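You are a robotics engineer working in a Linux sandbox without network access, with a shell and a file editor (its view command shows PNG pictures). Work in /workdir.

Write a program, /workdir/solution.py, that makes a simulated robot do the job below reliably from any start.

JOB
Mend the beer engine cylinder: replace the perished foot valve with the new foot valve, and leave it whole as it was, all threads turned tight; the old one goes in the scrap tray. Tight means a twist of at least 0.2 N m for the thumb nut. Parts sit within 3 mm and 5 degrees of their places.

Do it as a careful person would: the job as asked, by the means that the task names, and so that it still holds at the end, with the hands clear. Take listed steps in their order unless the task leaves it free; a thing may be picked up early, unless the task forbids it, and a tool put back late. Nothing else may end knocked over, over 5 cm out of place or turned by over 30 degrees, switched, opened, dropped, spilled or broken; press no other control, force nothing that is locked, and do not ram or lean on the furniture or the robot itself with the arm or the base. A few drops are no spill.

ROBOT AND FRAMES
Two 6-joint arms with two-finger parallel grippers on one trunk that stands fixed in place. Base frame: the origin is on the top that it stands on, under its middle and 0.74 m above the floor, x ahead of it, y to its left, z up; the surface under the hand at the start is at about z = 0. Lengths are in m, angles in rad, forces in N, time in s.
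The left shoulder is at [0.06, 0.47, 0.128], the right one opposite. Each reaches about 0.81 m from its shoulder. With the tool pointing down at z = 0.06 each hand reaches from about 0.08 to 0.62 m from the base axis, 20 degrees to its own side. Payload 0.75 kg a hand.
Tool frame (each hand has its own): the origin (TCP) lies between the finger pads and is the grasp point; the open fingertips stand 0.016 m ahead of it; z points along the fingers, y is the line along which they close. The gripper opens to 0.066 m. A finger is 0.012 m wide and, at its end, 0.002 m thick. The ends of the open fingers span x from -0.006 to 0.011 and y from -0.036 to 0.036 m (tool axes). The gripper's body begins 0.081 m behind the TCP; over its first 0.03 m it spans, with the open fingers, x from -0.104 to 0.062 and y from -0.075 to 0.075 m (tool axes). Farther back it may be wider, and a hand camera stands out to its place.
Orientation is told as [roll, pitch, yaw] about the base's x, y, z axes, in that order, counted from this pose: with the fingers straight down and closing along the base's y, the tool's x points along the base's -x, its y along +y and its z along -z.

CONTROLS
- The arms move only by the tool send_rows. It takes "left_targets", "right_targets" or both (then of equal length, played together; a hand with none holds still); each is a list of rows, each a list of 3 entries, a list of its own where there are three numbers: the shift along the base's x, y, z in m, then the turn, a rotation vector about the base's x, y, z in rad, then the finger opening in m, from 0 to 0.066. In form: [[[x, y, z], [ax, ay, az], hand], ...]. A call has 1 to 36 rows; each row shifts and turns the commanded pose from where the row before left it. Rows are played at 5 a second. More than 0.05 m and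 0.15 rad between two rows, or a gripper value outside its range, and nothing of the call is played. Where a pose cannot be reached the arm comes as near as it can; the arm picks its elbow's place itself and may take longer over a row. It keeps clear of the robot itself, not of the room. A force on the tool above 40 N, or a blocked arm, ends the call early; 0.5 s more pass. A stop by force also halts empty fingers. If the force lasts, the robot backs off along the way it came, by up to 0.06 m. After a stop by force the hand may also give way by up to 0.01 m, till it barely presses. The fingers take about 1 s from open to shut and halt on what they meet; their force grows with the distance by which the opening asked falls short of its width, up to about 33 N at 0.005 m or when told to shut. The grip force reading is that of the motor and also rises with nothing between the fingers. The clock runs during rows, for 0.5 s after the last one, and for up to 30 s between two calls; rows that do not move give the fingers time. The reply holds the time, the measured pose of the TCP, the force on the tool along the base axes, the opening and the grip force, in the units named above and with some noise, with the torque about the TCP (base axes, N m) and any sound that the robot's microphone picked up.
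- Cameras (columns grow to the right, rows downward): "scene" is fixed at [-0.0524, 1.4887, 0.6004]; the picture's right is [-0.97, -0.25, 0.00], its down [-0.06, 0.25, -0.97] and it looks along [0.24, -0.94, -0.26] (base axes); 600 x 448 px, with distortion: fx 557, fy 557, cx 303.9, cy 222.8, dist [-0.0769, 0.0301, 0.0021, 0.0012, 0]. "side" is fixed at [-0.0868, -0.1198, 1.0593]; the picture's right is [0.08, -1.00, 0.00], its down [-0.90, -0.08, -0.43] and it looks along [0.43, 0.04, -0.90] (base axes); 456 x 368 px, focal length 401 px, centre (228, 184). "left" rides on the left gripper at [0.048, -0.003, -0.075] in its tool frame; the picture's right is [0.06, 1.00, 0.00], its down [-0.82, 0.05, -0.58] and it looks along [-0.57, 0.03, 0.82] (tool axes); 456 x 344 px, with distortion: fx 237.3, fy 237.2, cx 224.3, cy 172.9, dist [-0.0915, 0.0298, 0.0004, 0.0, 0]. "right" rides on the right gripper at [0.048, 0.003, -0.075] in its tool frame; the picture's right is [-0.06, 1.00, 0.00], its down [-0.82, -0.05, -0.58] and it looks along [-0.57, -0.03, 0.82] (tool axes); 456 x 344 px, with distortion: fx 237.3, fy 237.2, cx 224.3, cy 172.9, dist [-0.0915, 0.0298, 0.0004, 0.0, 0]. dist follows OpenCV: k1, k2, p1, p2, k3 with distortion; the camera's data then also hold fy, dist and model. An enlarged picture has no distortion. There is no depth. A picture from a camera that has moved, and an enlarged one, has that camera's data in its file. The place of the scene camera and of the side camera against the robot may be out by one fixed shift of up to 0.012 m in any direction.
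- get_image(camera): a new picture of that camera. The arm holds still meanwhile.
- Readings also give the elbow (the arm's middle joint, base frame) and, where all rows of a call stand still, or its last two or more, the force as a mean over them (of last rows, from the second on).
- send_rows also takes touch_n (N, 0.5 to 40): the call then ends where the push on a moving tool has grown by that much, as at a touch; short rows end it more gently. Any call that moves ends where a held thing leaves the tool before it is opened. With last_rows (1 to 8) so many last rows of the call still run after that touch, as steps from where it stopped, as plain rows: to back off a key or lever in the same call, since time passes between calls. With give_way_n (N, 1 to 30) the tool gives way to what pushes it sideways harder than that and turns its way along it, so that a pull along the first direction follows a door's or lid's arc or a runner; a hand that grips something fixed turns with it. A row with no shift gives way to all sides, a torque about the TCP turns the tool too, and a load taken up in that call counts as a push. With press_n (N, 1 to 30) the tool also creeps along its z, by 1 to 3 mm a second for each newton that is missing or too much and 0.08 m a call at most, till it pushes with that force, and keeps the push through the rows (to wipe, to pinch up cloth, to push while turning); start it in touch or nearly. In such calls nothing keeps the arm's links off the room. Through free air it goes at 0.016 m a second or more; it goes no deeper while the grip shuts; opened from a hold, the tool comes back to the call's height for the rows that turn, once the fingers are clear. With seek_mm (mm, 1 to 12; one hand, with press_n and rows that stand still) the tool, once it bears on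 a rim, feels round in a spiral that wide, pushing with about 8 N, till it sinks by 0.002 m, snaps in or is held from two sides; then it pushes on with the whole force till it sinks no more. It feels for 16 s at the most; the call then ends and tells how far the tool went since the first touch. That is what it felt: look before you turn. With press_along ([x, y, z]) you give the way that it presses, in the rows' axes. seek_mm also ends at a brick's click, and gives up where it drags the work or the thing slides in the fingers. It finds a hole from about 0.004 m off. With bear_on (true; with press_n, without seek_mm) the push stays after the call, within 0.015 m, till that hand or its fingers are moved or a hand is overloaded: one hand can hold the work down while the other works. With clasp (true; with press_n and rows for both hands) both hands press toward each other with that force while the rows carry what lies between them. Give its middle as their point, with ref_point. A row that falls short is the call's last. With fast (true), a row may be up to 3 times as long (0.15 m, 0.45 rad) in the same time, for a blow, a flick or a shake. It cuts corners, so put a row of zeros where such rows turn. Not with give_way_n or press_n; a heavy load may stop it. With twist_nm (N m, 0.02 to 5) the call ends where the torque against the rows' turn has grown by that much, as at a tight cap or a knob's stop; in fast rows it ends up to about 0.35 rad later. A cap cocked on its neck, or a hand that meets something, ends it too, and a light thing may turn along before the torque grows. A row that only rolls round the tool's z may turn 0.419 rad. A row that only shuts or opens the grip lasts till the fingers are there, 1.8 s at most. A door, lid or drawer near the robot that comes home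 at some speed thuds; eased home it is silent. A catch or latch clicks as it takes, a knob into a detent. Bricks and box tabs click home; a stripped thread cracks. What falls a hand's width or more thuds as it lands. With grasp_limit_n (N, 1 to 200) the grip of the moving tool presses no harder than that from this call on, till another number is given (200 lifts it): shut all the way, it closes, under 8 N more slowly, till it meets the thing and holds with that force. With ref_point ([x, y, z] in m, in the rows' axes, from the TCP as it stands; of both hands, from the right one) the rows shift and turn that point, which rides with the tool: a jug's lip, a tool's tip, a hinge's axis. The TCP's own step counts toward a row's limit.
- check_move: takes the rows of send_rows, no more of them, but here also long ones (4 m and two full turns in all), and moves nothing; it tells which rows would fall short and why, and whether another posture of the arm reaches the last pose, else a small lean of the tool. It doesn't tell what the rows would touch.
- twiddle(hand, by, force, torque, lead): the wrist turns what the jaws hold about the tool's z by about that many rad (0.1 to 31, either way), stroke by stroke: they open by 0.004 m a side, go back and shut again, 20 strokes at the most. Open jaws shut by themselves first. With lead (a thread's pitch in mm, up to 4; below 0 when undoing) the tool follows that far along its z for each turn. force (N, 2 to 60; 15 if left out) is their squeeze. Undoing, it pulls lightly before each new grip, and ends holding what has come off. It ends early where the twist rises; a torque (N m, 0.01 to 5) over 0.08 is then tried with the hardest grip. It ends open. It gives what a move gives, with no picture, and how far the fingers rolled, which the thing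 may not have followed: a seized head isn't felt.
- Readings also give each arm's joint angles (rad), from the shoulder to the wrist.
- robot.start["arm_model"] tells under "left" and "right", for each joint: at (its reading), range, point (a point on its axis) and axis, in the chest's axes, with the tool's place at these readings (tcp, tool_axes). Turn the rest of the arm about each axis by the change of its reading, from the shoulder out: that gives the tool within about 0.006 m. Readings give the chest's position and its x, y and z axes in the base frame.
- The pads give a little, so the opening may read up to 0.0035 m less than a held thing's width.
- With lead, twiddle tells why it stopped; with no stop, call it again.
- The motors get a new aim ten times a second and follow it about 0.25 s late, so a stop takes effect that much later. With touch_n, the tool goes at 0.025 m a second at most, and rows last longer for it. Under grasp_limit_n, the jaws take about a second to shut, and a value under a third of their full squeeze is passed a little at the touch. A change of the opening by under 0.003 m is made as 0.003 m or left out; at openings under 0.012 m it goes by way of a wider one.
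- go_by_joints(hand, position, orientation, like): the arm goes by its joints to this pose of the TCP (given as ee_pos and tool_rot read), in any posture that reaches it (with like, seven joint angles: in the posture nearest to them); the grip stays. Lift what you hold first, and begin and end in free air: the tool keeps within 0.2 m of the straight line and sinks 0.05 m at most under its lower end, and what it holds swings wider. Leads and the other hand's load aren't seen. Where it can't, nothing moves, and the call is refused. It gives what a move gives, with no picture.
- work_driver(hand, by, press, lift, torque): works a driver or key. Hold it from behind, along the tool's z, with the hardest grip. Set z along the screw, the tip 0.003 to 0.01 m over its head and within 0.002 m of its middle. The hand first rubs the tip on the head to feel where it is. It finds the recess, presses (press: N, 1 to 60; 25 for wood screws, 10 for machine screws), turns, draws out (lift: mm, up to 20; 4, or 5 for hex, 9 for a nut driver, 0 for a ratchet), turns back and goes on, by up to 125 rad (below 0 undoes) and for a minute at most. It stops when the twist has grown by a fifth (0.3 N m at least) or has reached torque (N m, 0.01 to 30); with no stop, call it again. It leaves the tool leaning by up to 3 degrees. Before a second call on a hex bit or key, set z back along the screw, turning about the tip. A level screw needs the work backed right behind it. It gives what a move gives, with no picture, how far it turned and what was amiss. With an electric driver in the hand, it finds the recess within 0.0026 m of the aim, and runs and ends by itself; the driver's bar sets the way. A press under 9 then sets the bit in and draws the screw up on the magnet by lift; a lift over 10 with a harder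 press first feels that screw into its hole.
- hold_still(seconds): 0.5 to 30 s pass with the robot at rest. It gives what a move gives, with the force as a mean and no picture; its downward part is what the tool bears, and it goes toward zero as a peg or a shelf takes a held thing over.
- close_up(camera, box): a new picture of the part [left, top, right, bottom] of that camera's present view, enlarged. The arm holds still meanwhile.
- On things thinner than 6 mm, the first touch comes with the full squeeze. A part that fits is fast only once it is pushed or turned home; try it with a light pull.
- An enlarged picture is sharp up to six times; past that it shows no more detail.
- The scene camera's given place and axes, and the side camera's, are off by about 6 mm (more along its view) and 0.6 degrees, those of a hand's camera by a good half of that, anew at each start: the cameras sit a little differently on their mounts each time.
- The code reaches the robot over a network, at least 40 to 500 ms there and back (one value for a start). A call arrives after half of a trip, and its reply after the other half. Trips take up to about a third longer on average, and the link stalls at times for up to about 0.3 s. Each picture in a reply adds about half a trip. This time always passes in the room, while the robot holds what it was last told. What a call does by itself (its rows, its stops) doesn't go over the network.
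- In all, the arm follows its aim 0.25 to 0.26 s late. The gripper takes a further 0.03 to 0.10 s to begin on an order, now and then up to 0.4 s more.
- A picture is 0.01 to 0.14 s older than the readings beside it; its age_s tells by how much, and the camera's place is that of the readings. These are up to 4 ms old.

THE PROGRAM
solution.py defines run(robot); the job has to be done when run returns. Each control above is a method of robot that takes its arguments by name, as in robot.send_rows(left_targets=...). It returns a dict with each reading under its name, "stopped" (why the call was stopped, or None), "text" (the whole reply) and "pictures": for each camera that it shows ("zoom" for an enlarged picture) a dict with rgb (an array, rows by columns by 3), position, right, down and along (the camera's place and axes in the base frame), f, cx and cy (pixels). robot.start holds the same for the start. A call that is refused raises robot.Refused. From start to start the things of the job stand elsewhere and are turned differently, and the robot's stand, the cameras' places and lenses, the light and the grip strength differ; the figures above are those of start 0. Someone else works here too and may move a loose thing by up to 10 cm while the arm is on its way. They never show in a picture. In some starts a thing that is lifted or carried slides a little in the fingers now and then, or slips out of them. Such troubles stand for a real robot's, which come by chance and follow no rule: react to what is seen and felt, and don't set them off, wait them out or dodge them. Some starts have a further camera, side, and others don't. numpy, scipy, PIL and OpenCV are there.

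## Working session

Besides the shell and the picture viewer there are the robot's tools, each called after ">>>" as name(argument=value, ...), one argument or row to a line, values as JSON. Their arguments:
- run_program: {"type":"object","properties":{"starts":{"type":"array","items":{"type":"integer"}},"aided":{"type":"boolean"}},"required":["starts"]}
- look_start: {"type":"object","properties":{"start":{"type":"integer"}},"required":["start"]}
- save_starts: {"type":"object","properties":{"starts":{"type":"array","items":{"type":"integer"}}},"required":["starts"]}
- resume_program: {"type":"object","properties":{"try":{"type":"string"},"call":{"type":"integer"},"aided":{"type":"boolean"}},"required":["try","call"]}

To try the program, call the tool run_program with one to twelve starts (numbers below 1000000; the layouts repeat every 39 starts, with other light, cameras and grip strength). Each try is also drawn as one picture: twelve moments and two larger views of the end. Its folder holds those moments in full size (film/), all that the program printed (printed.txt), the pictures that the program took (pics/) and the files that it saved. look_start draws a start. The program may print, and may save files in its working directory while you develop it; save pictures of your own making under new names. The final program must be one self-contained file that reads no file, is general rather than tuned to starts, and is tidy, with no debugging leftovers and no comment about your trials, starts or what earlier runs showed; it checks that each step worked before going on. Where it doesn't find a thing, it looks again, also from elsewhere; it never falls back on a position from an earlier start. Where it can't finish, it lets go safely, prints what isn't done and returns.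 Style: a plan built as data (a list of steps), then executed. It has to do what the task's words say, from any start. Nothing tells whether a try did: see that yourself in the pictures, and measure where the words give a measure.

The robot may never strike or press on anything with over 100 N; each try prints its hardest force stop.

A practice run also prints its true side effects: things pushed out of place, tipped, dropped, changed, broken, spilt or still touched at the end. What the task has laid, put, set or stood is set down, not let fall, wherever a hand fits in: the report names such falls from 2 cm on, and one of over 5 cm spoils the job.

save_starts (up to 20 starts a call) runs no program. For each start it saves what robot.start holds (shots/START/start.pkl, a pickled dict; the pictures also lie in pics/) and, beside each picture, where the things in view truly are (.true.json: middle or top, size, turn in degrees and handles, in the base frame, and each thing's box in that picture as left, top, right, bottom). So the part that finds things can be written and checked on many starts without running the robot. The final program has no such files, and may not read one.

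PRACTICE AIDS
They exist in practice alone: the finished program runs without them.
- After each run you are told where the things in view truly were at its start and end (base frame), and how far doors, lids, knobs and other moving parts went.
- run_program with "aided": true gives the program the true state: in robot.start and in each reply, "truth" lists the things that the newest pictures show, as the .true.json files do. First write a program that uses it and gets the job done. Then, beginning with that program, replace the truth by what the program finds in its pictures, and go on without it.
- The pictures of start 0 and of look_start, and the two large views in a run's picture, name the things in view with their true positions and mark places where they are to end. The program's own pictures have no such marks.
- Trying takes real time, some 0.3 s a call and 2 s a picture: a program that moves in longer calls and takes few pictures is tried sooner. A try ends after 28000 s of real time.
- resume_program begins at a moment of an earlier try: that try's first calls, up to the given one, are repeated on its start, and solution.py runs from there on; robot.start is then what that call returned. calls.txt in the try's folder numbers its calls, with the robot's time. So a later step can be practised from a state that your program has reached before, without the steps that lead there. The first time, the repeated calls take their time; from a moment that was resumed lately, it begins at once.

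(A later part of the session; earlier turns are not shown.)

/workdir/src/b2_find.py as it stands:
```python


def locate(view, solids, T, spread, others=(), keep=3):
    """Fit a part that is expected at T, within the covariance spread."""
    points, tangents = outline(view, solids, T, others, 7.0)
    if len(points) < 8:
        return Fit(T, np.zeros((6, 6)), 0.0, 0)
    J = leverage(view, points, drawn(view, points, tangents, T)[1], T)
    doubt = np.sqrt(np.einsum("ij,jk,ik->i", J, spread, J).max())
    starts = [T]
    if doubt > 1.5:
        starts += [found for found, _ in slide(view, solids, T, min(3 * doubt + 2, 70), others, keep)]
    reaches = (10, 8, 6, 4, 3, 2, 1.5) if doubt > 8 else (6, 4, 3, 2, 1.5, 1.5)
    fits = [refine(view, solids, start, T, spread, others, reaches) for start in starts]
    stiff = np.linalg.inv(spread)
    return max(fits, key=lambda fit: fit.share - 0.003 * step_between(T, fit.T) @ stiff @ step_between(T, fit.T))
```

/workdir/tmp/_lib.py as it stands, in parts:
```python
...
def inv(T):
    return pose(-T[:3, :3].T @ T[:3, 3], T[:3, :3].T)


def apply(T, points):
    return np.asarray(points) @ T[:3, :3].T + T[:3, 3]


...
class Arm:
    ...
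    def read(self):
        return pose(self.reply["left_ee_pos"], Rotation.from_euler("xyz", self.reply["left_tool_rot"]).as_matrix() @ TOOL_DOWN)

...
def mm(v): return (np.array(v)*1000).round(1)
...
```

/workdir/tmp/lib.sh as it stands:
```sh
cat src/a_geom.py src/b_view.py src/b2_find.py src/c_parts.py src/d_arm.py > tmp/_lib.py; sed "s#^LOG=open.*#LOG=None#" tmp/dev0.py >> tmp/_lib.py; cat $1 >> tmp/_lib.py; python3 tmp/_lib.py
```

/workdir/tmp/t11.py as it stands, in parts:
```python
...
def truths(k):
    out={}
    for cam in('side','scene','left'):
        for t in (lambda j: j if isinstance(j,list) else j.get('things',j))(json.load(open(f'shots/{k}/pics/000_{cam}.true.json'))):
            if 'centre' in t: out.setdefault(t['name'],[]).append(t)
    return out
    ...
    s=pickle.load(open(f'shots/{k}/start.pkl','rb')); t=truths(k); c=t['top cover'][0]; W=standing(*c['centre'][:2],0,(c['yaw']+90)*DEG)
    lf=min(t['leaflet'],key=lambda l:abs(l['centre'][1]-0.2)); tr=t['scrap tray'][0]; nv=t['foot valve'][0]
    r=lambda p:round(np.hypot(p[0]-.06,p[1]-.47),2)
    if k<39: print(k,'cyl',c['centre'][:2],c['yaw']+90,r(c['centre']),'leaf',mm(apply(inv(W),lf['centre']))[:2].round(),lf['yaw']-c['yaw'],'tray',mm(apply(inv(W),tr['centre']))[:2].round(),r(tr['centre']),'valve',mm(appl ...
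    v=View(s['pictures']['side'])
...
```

View /workdir/tmp/m.png

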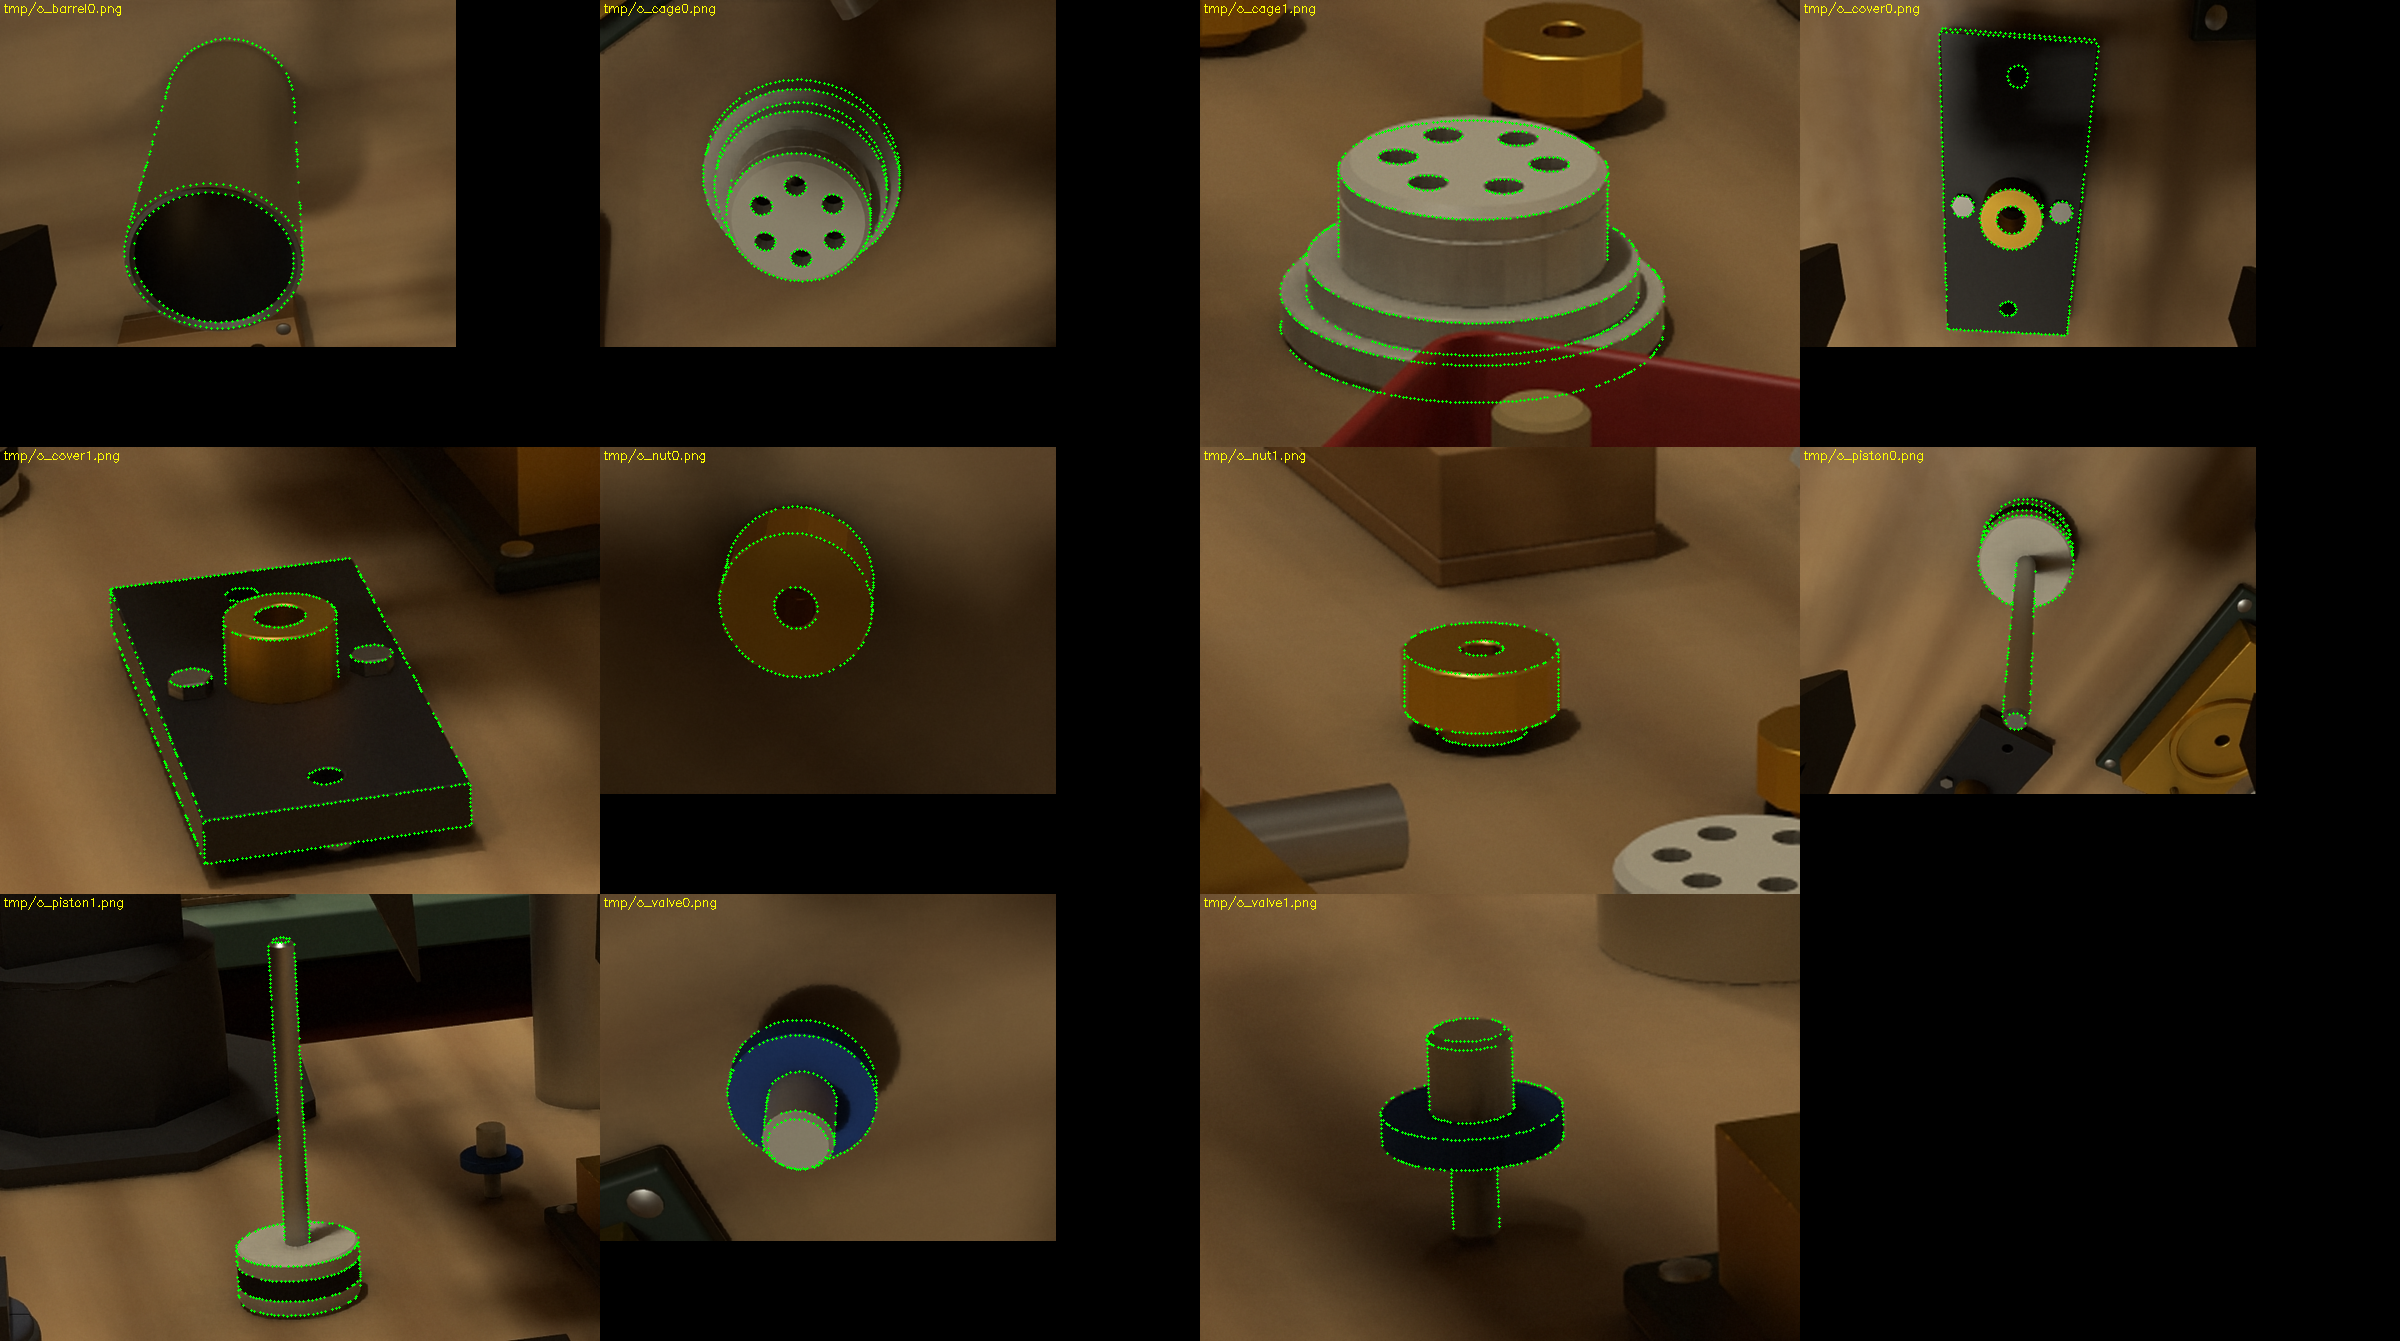

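```bash
cd /workdir && python3 - <<'EOF'
s=open('tmp/t11.py').read()
s=s.replace("            if 'centre' in t: out","            t['centre']=t.get('centre',t.get('top'))\n            if t['centre']: out")
s=s.replace("tr=t['scrap tray'][0]; nv=t['foot valve'][0]","tr=t.get('scrap tray',[c])[0]; nv=t.get('foot valve',[c])[0]")
s=s.replace("""print(k,'cyl',c['centre'][:2],c['yaw']+90,r(c['centre']),'leaf',mm(apply(inv(W),lf['centre']))[:2].round(),lf['yaw']-c['yaw'],'tray',mm(apply(inv(W),tr['centre']))[:2].round(),r(tr['centre']),'valve',mm(apply(inv(W),nv['centre']))[:2].round(),r(nv['centre']))""",
"""print(k,*mm(c['centre'][:2]).astype(int),int(c['yaw']+90),r(c['centre']),'L',*mm(apply(inv(W),lf['centre']))[:2].astype(int),int(lf['yaw']-c['yaw']),'T',*mm(apply(inv(W),tr['centre']))[:2].astype(int),r(tr['centre']),'V',*mm(apply(inv(W),nv['centre']))[:2].astype(int),r(nv['centre']))""")
open('tmp/t11.py','w').write(s)
EOF
rm tmp/m.png; sh tmp/lib.sh tmp/t11.py
```

```text
0 300 162 -4 0.39 L 314 -523 0 T 117 -39 0.5 V 165 68 0.48
1 225 242 2 0.28 L 310 -50 0 T 129 -165 0.49 V 123 117 0.3
2 284 203 3 0.35 L 270 -35 -1 T -84 -138 0.44 V 109 31 0.4
3 295 186 6 0.37 L 293 -39 -3 T 63 -163 0.54 V -57 117 0.24
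4 291 185 -4 0.37 L 320 -517 0 T -57 -184 0.49 V 32 130 0.31
5 295 164 -6 0.39 L 316 -520 0 T 77 -138 0.54 V 208 153 0.49
6 301 167 -7 0.39 L 319 1 0 T 33 -200 0.56 V 158 35 0.49
7 297 190 5 0.37 L 309 49 -3 T 115 -179 0.58 V -170 54 0.25
8 264 191 3 0.35 L 306 -5 1 T 118 55 0.39 V 82 -161 0.53
9 265 183 -2 0.35 L 319 -520 0 T 88 -144 0.52 V 22 145 0.27Traceback (most recent call last):
  File "/workdir/tmp/_lib.py", line 814, in <module>
    lf=min(t['leaflet'],key=lambda l:abs(l['centre'][1]-0.2)); tr=t.get('scrap tray',[c])[0]; nv=t.get('foot valve',[c])[0]
           ~^^^^^^^^^^^
KeyError: 'leaflet'
```

View /workdir/tmp/m.png

```text
The path /workdir/tmp/m.png does not exist. Please provide a valid path.
```

```bash
cd /workdir && sed -i "s/min(t\['leaflet'\],key/min(t.get('leaflet',[c]),key/; s/if k<39:/if k>9:/" tmp/t11.py; sh tmp/lib.sh tmp/t11.py
```

```text
10 303 171 6 0.39 L 0 0 0 T 104 -211 0.62 V 88 169 0.34
11 305 184 -7 0.38 L 320 -518 0 T 156 -111 0.57 V 168 69 0.48
12 286 200 5 0.35 L 299 8 -1 T 125 74 0.39 V -81 78 0.24
13 285 168 -6 0.38 L 321 -518 0 T 116 -172 0.58 V 228 233 0.49
14 305 166 0 0.39 L 317 -520 0 T 76 -227 0.62 V 94 -132 0.55
15 262 152 1 0.38 L 323 -517 0 T 113 -144 0.56 V -60 131 0.23
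16 252 194 0 0.34 L 318 0 0 T 70 -250 0.59 V 104 114 0.34
17 251 190 1 0.34 L 322 -517 0 T 77 -153 0.51 V 45 128 0.28
18 221 187 5 0.33 L 316 -20 3 T 71 -240 0.57 V 3 139 0.21
19 322 144 -3 0.42 L 317 -521 0 T -17 -166 0.54 V 180 230 0.47
20 215 168 5 0.34 L 303 42 -1 T 98 -178 0.54 V -95 61 0.26
21 285 164 -3 0.38 L 316 -521 0 T 70 -143 0.54 V 150 79 0.45
22 241 198 3 0.33 L 327 -13 0 T 57 -215 0.54 V 29 133 0.24
23 285 215 -4 0.34 L 318 -520 0 T 130 15 0.43 V 90 -149 0.51
24 303 187 -1 0.37 L 317 -521 0 T 95 -148 0.55 V 112 84 0.41
25 219 177 3 0.33 L 300 -3 -1 T 135 -195 0.57 V -166 -44 0.35
26 311 172 -6 0.39 L 315 -521 0 T 118 62 0.45 V -115 5 0.31
27 329 123 -5 0.44 L 315 -521 0 T 100 -162 0.63 V 121 35 0.51
28 266 186 1 0.35 L 315 -522 0 T 141 -74 0.5 V 64 157 0.3
29 338 147 -7 0.43 L 319 -518 0 T 42 -201 0.61 V 163 48 0.53
30 204 173 6 0.33 L 318 -35 0 T 24 -219 0.55 V 100 -64 0.43
31 282 214 7 0.34 L 312 78 -4 T 157 -221 0.61 V 13 -164 0.49
32 294 166 -6 0.38 L 322 -517 0 T 107 -148 0.57 V 125 -25 0.49
33 309 140 -2 0.41 L 319 -519 0 T -1 151 0.31 V 118 -10 0.5
34 300 179 4 0.38 L 0 0 0 T 135 -180 0.6 V 75 128 0.34
35 279 226 2 0.33 L 287 106 4 T -60 -176 0.45 V -118 64 0.21
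36 294 200 5 0.36 L 314 6 -1 T 17 -209 0.55 V 99 -104 0.5
37 288 177 -2 0.37 L 319 -520 0 T 126 35 0.44 V -83 98 0.24
38 210 188 5 0.32 L 303 82 1 T 117 -174 0.53 V 66 111 0.26
{'name': 'leaflet', 'centre': [0.505, 0.297, 0.133], 'size': [0.42, 0.193, 0.265], 'yaw': -84.0, 'tilt': 0, 'foot_top_z': [0.0, 0.265], 'box': [0, 39, 176, 148]}[ WARN:0@3.723] global loadsave.cpp:1063 imwrite_ Unsupported depth image for selected encoder is fallbacked to CV_8U.
```

View /workdir/tmp/m.png

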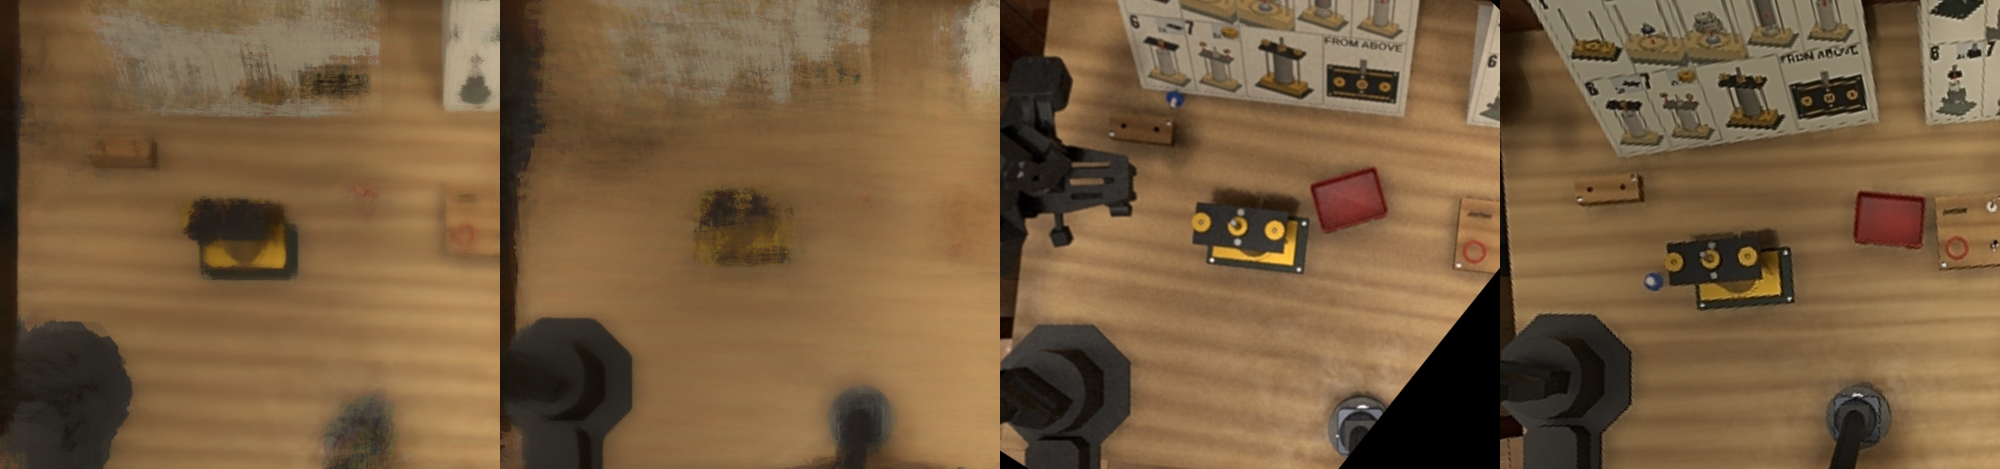

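```bash
cd /workdir; ls; ls src tmp; wc -l src/*.py tmp/dev0.py; cat src/a_geom.py src/b_view.py
```

```text
__pycache__
pics
runs
shots
solution.py
src
start0
tmp
src:
a_geom.py
b2_find.py
b_view.py
c_parts.py
d_arm.py

tmp:
_lib.py
dev0.py
dims.py
e1.py
e10.py
e11.py
e12.py
e13.py
e2.py
e3.py
e4.py
e5.py
e6.py
e7.py
e8.py
e9.py
lib.sh
m.png
mk.sh
mont.py
o_barrel0.png
o_cage0.png
o_cage1.png
o_cover0.png
o_cover1.png
o_nut0.png
o_nut1.png
o_piston0.png
o_piston1.png
o_valve0.png
o_valve1.png
plot.py
poses.pkl
summ.py
t1.py
t10.py
t11.py
t2.py
t3.py
t4.py
t5.py
t6.py
t7.py
t8.py
t9.py
topview.py
vis.py
xlib.py
  164 src/a_geom.py
   16 src/b2_find.py
  147 src/b_view.py
   30 src/c_parts.py
  339 src/d_arm.py
  106 tmp/dev0.py
  802 total
import cv2
import numpy as np
from scipy.ndimage import map_coordinates
from scipy.spatial import ConvexHull
from scipy.spatial.transform import Rotation

# ---------------------------------------------------------------- poses

UP = np.array([0.0, 0.0, 1.0])
TOOL_DOWN = np.diag([-1.0, 1.0, -1.0])
DEG = np.pi / 180


def rot(vector):
    return Rotation.from_rotvec(vector).as_matrix()


def rotvec(matrix):
    return Rotation.from_matrix(matrix[:3, :3]).as_rotvec()


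def pose(place=(0, 0, 0), axes=None):
    out = np.eye(4)
    out[:3, 3] = place
    if axes is not None:
        out[:3, :3] = axes
    return out


def inv(T):
    return pose(-T[:3, :3].T @ T[:3, 3], T[:3, :3].T)


def apply(T, points):
    return np.asarray(points) @ T[:3, :3].T + T[:3, 3]


def unit(v):
    return v / np.maximum(np.linalg.norm(v, axis=-1, keepdims=True), 1e-12)


def wrap(angle):
    return (angle + np.pi) % (2 * np.pi) - np.pi


def standing(x, y, z=0.0, yaw=0.0):
    return pose((x, y, z), rot(UP * yaw))


def yaw_of(T):
    return np.arctan2(T[1, 0], T[0, 0])


def tilt_of(T):
    return np.arccos(np.clip(T[2, 2], -1, 1))


def nudged(T, step):
    """T shifted by step[:3] and turned by step[3:], both in its own axes."""
    return T @ pose(step[:3], rot(step[3:]))


def step_between(A, B):
    D = inv(A) @ B
    return np.r_[D[:3, 3], rotvec(D)]


def skew(v):
    return np.array([[0, -v[2], v[1]], [v[2], 0, -v[0]], [-v[1], v[0], 0]])


def adjoint(T):
    """Maps a small step in the axes of T's child frame to one in its parent's."""
    R = T[:3, :3]
    return np.block([[R, skew(T[:3, 3]) @ R], [np.zeros((3, 3)), R]])


# ---------------------------------------------------------------- solids


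class Round:
    """A cylinder along z, with a bore if it has one."""

    def __init__(self, radius, z0, z1, bore=0.0, at=(0.0, 0.0), drawn="tbs"):
        self.radius, self.z0, self.z1, self.bore = radius, z0, z1, bore
        self.at, self.drawn = np.array(at, float), drawn

    def edges(self, eye, gap):
        out = []
        rims = {"t": (self.radius, self.z1), "b": (self.radius, self.z0),
                "i": (self.bore, self.z1), "u": (self.bore, self.z0)}
        for key, (r, z) in rims.items():
            if key in self.drawn:
                a = np.linspace(0, 2 * np.pi, max(16, int(2 * np.pi * r / gap)), endpoint=False)
                c, s = np.cos(a), np.sin(a)
                out.append((np.c_[self.at[0] + r * c, self.at[1] + r * s, 0 * a + z], np.c_[-s, c, 0 * a]))
        to_eye = eye[:2] - self.at
        if "s" in self.drawn and np.hypot(*to_eye) > 1.3 * self.radius:
            for side in (-1, 1):
                a = np.arctan2(to_eye[1], to_eye[0]) + side * np.arccos(self.radius / np.hypot(*to_eye))
                foot = self.at + self.radius * np.array([np.cos(a), np.sin(a)])
                out.append(segment(np.r_[foot, self.z0], np.r_[foot, self.z1], gap))
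        return out

    def within(self, radius, start, ray):
        o, d = start[:, :2] - self.at, ray[:, :2]
        a = np.maximum((d * d).sum(1), 1e-14)
        b = (o * d).sum(1) / a
        root = np.sqrt(np.maximum(b * b - ((o * o).sum(1) - radius ** 2) / a, 0))
        return -b - root, -b + root

    def blocks(self, start, ray, inset):
        dz = np.where(np.abs(ray[:, 2]) < 1e-9, 1e-9, ray[:, 2])
        ta, tb = (self.z0 + inset - start[:, 2]) / dz, (self.z1 - inset - start[:, 2]) / dz
        lo, hi = self.within(self.radius - inset, start, ray)
        lo = np.maximum(np.maximum(lo, np.minimum(ta, tb)), 0)
        hi = np.minimum(np.minimum(hi, np.maximum(ta, tb)), 1)
        hit = hi > lo + 1e-9
        if self.bore:
            a, b = self.within(self.bore + inset, start, ray)
            hit &= (a > lo) | (b < hi)
        return hit


class Convex:
    """The convex hull of some corners; lines are the pairs of corners that show as edges."""

    def __init__(self, corners, lines=()):
        self.corners, self.lines = np.array(corners, float), lines
        self.planes = np.unique(ConvexHull(self.corners).equations.round(7), axis=0)

    def edges(self, eye, gap):
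        return [segment(self.corners[a], self.corners[b], gap) for a, b in self.lines]

    def blocks(self, start, ray, inset):
        height = start @ self.planes[:, :3].T + self.planes[:, 3] + inset
        rate = ray @ self.planes[:, :3].T
        rate = np.where(np.abs(rate) < 1e-12, 1e-12, rate)
        t = -height / rate
        return np.where(rate > 0, t, 1).min(1).clip(None, 1) > np.where(rate < 0, t, 0).max(1).clip(0, None)


def segment(a, b, gap):
    n = max(2, int(np.linalg.norm(b - a) / gap))
    return a + (b - a) * ((np.arange(n) + 0.5) / n)[:, None], np.tile(unit(b - a), (n, 1))


def block(half_x, half_y, z0, z1, drawn="tbs"):
    corners = [(sx * half_x, sy * half_y, z) for z in (z0, z1) for sx, sy in ((1, 1), (-1, 1), (-1, -1), (1, -1))]
    lines = {"b": [(i, (i + 1) % 4) for i in range(4)], "t": [(4 + i, 4 + (i + 1) % 4) for i in range(4)],
             "s": [(i, i + 4) for i in range(4)]}
    return Convex(corners, [line for key in drawn for line in lines[key]])


def hidden(points, eye, bodies, inset):
    """Which points lie behind one of the bodies, each a list of solids with its pose."""
    out = np.zeros(len(points), bool)
    for solids, T in bodies:
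        back = inv(T)
        start = apply(back, points)
        ray = apply(back, eye) - start
        for solid in solids:
            out |= solid.blocks(start, ray, inset)
    return out


# ---------------------------------------------------------------- pictures


class View:
    """A picture with its lens; places are given in the camera's own axes."""

    def __init__(self, picture):
        self.rgb = np.asarray(picture["rgb"])
        self.height, self.width = self.rgb.shape[:2]
        self.f = np.array([picture["f"], picture.get("fy", picture["f"])], float)
        self.centre = np.array([picture["cx"], picture["cy"]], float)
        self.dist = np.array(picture.get("dist", np.zeros(5)), float)
        self.told = pose(picture["position"], Rotation.from_matrix(
            np.array([picture["right"], picture["down"], picture["along"]]).T).as_matrix())
        self.slopes = {}

    def project(self, points):
        points = np.atleast_2d(points)
        xy = points[:, :2] / np.maximum(points[:, 2:], 1e-3)
        if self.dist.any():
            k1, k2, p1, p2, k3 = self.dist
            x, y = xy.T
            r = np.minimum(x * x + y * y, 2.5)
            gain = 1 + r * (k1 + r * (k2 + r * k3))
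            xy = np.c_[x * gain + 2 * p1 * x * y + p2 * (r + 2 * x * x), y * gain + p1 * (r + 2 * y * y) + 2 * p2 * x * y]
        return xy * self.f + self.centre - 0.5

    def rays(self, pixels):
        xy = (np.atleast_2d(pixels) + 0.5 - self.centre) / self.f
        if self.dist.any():
            xy = cv2.undistortPoints(xy.reshape(-1, 1, 2).astype(float), np.eye(3), self.dist).reshape(-1, 2)
        return unit(np.c_[xy, np.ones(len(xy))])

    def inside(self, pixels, margin=3):
        return ((pixels >= margin) & (pixels <= (self.width - 1 - margin, self.height - 1 - margin))).all(-1)

    def slope(self, blur):
        """The change of each colour along the columns and the rows, against its brightness nearby."""
        if blur not in self.slopes:
            smooth = cv2.GaussianBlur(self.rgb.astype(np.float32), (0, 0), blur)
            size = 2 * int(2 + 2 * blur) + 1
            level = cv2.blur(cv2.dilate(smooth, np.ones((size, size))), (5, 5)) + 14
            self.slopes[blur] = np.dstack([cv2.Sobel(smooth, cv2.CV_32F, dx, 1 - dx) / level for dx in (1, 0)]) * (blur / 6)
        return self.slopes[blur]

    def contrast(self, pixels, normals, blur):
        """How strong an edge runs through each pixel, across its normal; edges that run otherwise count less."""
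        slope = self.slope(blur)
        u, v = (np.ascontiguousarray(pixels[..., k], np.float32) for k in (0, 1))
        gx, gy = (cv2.remap(slope[..., k:k + 3], u, v, cv2.INTER_LINEAR) for k in (0, 3))
        nx, ny = normals[..., 0, None], normals[..., 1, None]
        across, along = ((gx * nx + gy * ny) ** 2).sum(-1), ((gy * nx - gx * ny) ** 2).sum(-1)
        return np.sqrt(across) * (across / (across + along + 1e-12)) ** 2


def outline(view, solids, T, others=(), gap_px=4.0):
    """The edge points of a part at T that the camera can see, with their tangents, in the part's axes."""
    eye = inv(T)[:3, 3]
    gap = gap_px * max(np.linalg.norm(eye), 0.05) / view.f[0]
    pieces = [piece for solid in solids for piece in solid.edges(eye, gap)]
    points, tangents = (np.vstack([piece[k] for piece in pieces]) for k in (0, 1))
    seen = apply(T, points)
    keep = (seen[:, 2] > 0.02) & view.inside(view.project(seen), 1)
    keep &= np.linalg.norm(np.cross(unit(points - eye), tangents), axis=1) > np.random.default_rng(0).random(len(points))
    points, tangents, seen = points[keep], tangents[keep], seen[keep]
    keep = ~hidden(seen, np.zeros(3), [(solids, T)], 0.00012) & ~hidden(seen, np.zeros(3), others, 0.00012)
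    return points[keep], tangents[keep]


def drawn(view, points, tangents, T):
    pixels = view.project(apply(T, points))
    along = unit(view.project(apply(T, points + 1e-4 * tangents)) - pixels)
    return pixels, along[:, ::-1] * (1, -1)


def leverage(view, points, normals, T):
    """Pixels that each edge point moves along its normal for a small step of the part."""
    here = view.project(apply(T, points))
    return np.stack([((view.project(apply(nudged(T, 1e-5 * e), points)) - here) * normals).sum(1) / 1e-5
                     for e in np.eye(6)], 1)


def nearest_edges(view, pixels, normals, reach, blur):
    """For each point, how far along its normal the likeliest edge lies and how clear that edge is (0 to 1)."""
    offsets = np.arange(-reach - 1, reach + 1.01, 0.5)
    profile = view.contrast(pixels[:, None] + offsets[None, :, None] * normals[:, None], normals[:, None], blur)
    mid = profile[:, 1:-1]
    peak = (mid > profile[:, :-2]) & (mid >= profile[:, 2:])
    clear = mid ** 2 / (mid ** 2 + 0.035 ** 2)
    merit = peak * clear * mid ** 0.3 * np.exp(-0.5 * (offsets[1:-1] / (0.6 * reach)) ** 2)
    rows, best = np.arange(len(pixels)), merit.argmax(1)
    a, b, c = (profile[rows, best + k] for k in range(3))
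    shift = offsets[best + 1] + 0.25 * (a - c) / np.minimum(a - 2 * b + c, -1e-9)
    found = merit[rows, best] > 0
    return np.where(found, shift, 0), clear[rows, best] * found


class Fit:
    """A part's pose in the camera's axes, what the picture tells of it, and the share of its edges that were met."""

    def __init__(self, T, info, share, count):
        self.T, self.info, self.share, self.count = T, info, share, count


def refine(view, solids, T, prior, spread, others=(), reaches=(6, 4, 3, 2, 1.5, 1.5)):
    """Pull a part's edges onto the picture's; prior and its covariance spread hold what the picture leaves open."""
    stiff = np.linalg.inv(spread)
    info, share, count = np.zeros((6, 6)), 0.0, 0
    for reach in reaches:
        points, tangents = outline(view, solids, T, others)
        if len(points) < 12:
            return Fit(T, np.zeros((6, 6)), 0.0, len(points))
        pixels, normals = drawn(view, points, tangents, T)
        shift, clear = nearest_edges(view, pixels, normals, reach, 1.3 if reach > 3 else 0.8)
        J = leverage(view, points, normals, T)
        off, step = step_between(T, prior), np.zeros(6)
        worth = min(1.0, 60 / len(points)) / 0.5 ** 2
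        for width in (reach * 0.7, reach * 0.45, reach * 0.33, reach * 0.33):
            weight = clear * worth / (1 + ((shift - J @ step) / width) ** 2) ** 2
            info = J.T @ (J * weight[:, None])
            step = np.linalg.solve(info + stiff, J.T @ (weight * shift) + stiff @ off)
        T = nudged(T, step)
        share = float((clear * np.exp(-0.5 * ((shift - J @ step) / 0.8) ** 2)).mean())
        count = len(points)
    return Fit(T, info, share, count)


def slide(view, solids, T, reach, others=(), keep=3):
    """The best few turns of the camera, by up to reach pixels, that lay the part's edges on the picture's."""
    points, tangents = outline(view, solids, T, others, 7.0)
    if len(points) < 12:
        return []
    pixels, normals = drawn(view, points, tangents, T)
    blur = 2.0 if reach > 12 else 1.3
    grid = np.arange(-np.ceil(reach / 2), np.ceil(reach / 2) + 1) * 2
    shifts = np.stack(np.meshgrid(grid, grid), -1).reshape(-1, 2)
    strength = view.contrast(pixels[:, None] + shifts[None], normals[:, None], blur)
    score = (strength ** 2 / (strength ** 2 + 0.05 ** 2)).mean(0).reshape(len(grid), -1).astype(np.float32)
    tops = np.flatnonzero(score >= cv2.dilate(score, np.ones((5, 5))))
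    middle = pixels.mean(0)
    out = []
    for k in tops[np.argsort(-score.ravel()[tops])][:keep]:
        turn = np.cross(view.rays(middle)[0], view.rays(middle + shifts[k])[0])
        out.append((pose(axes=rot(turn)) @ T, float(score.ravel()[k])))
    return out
```

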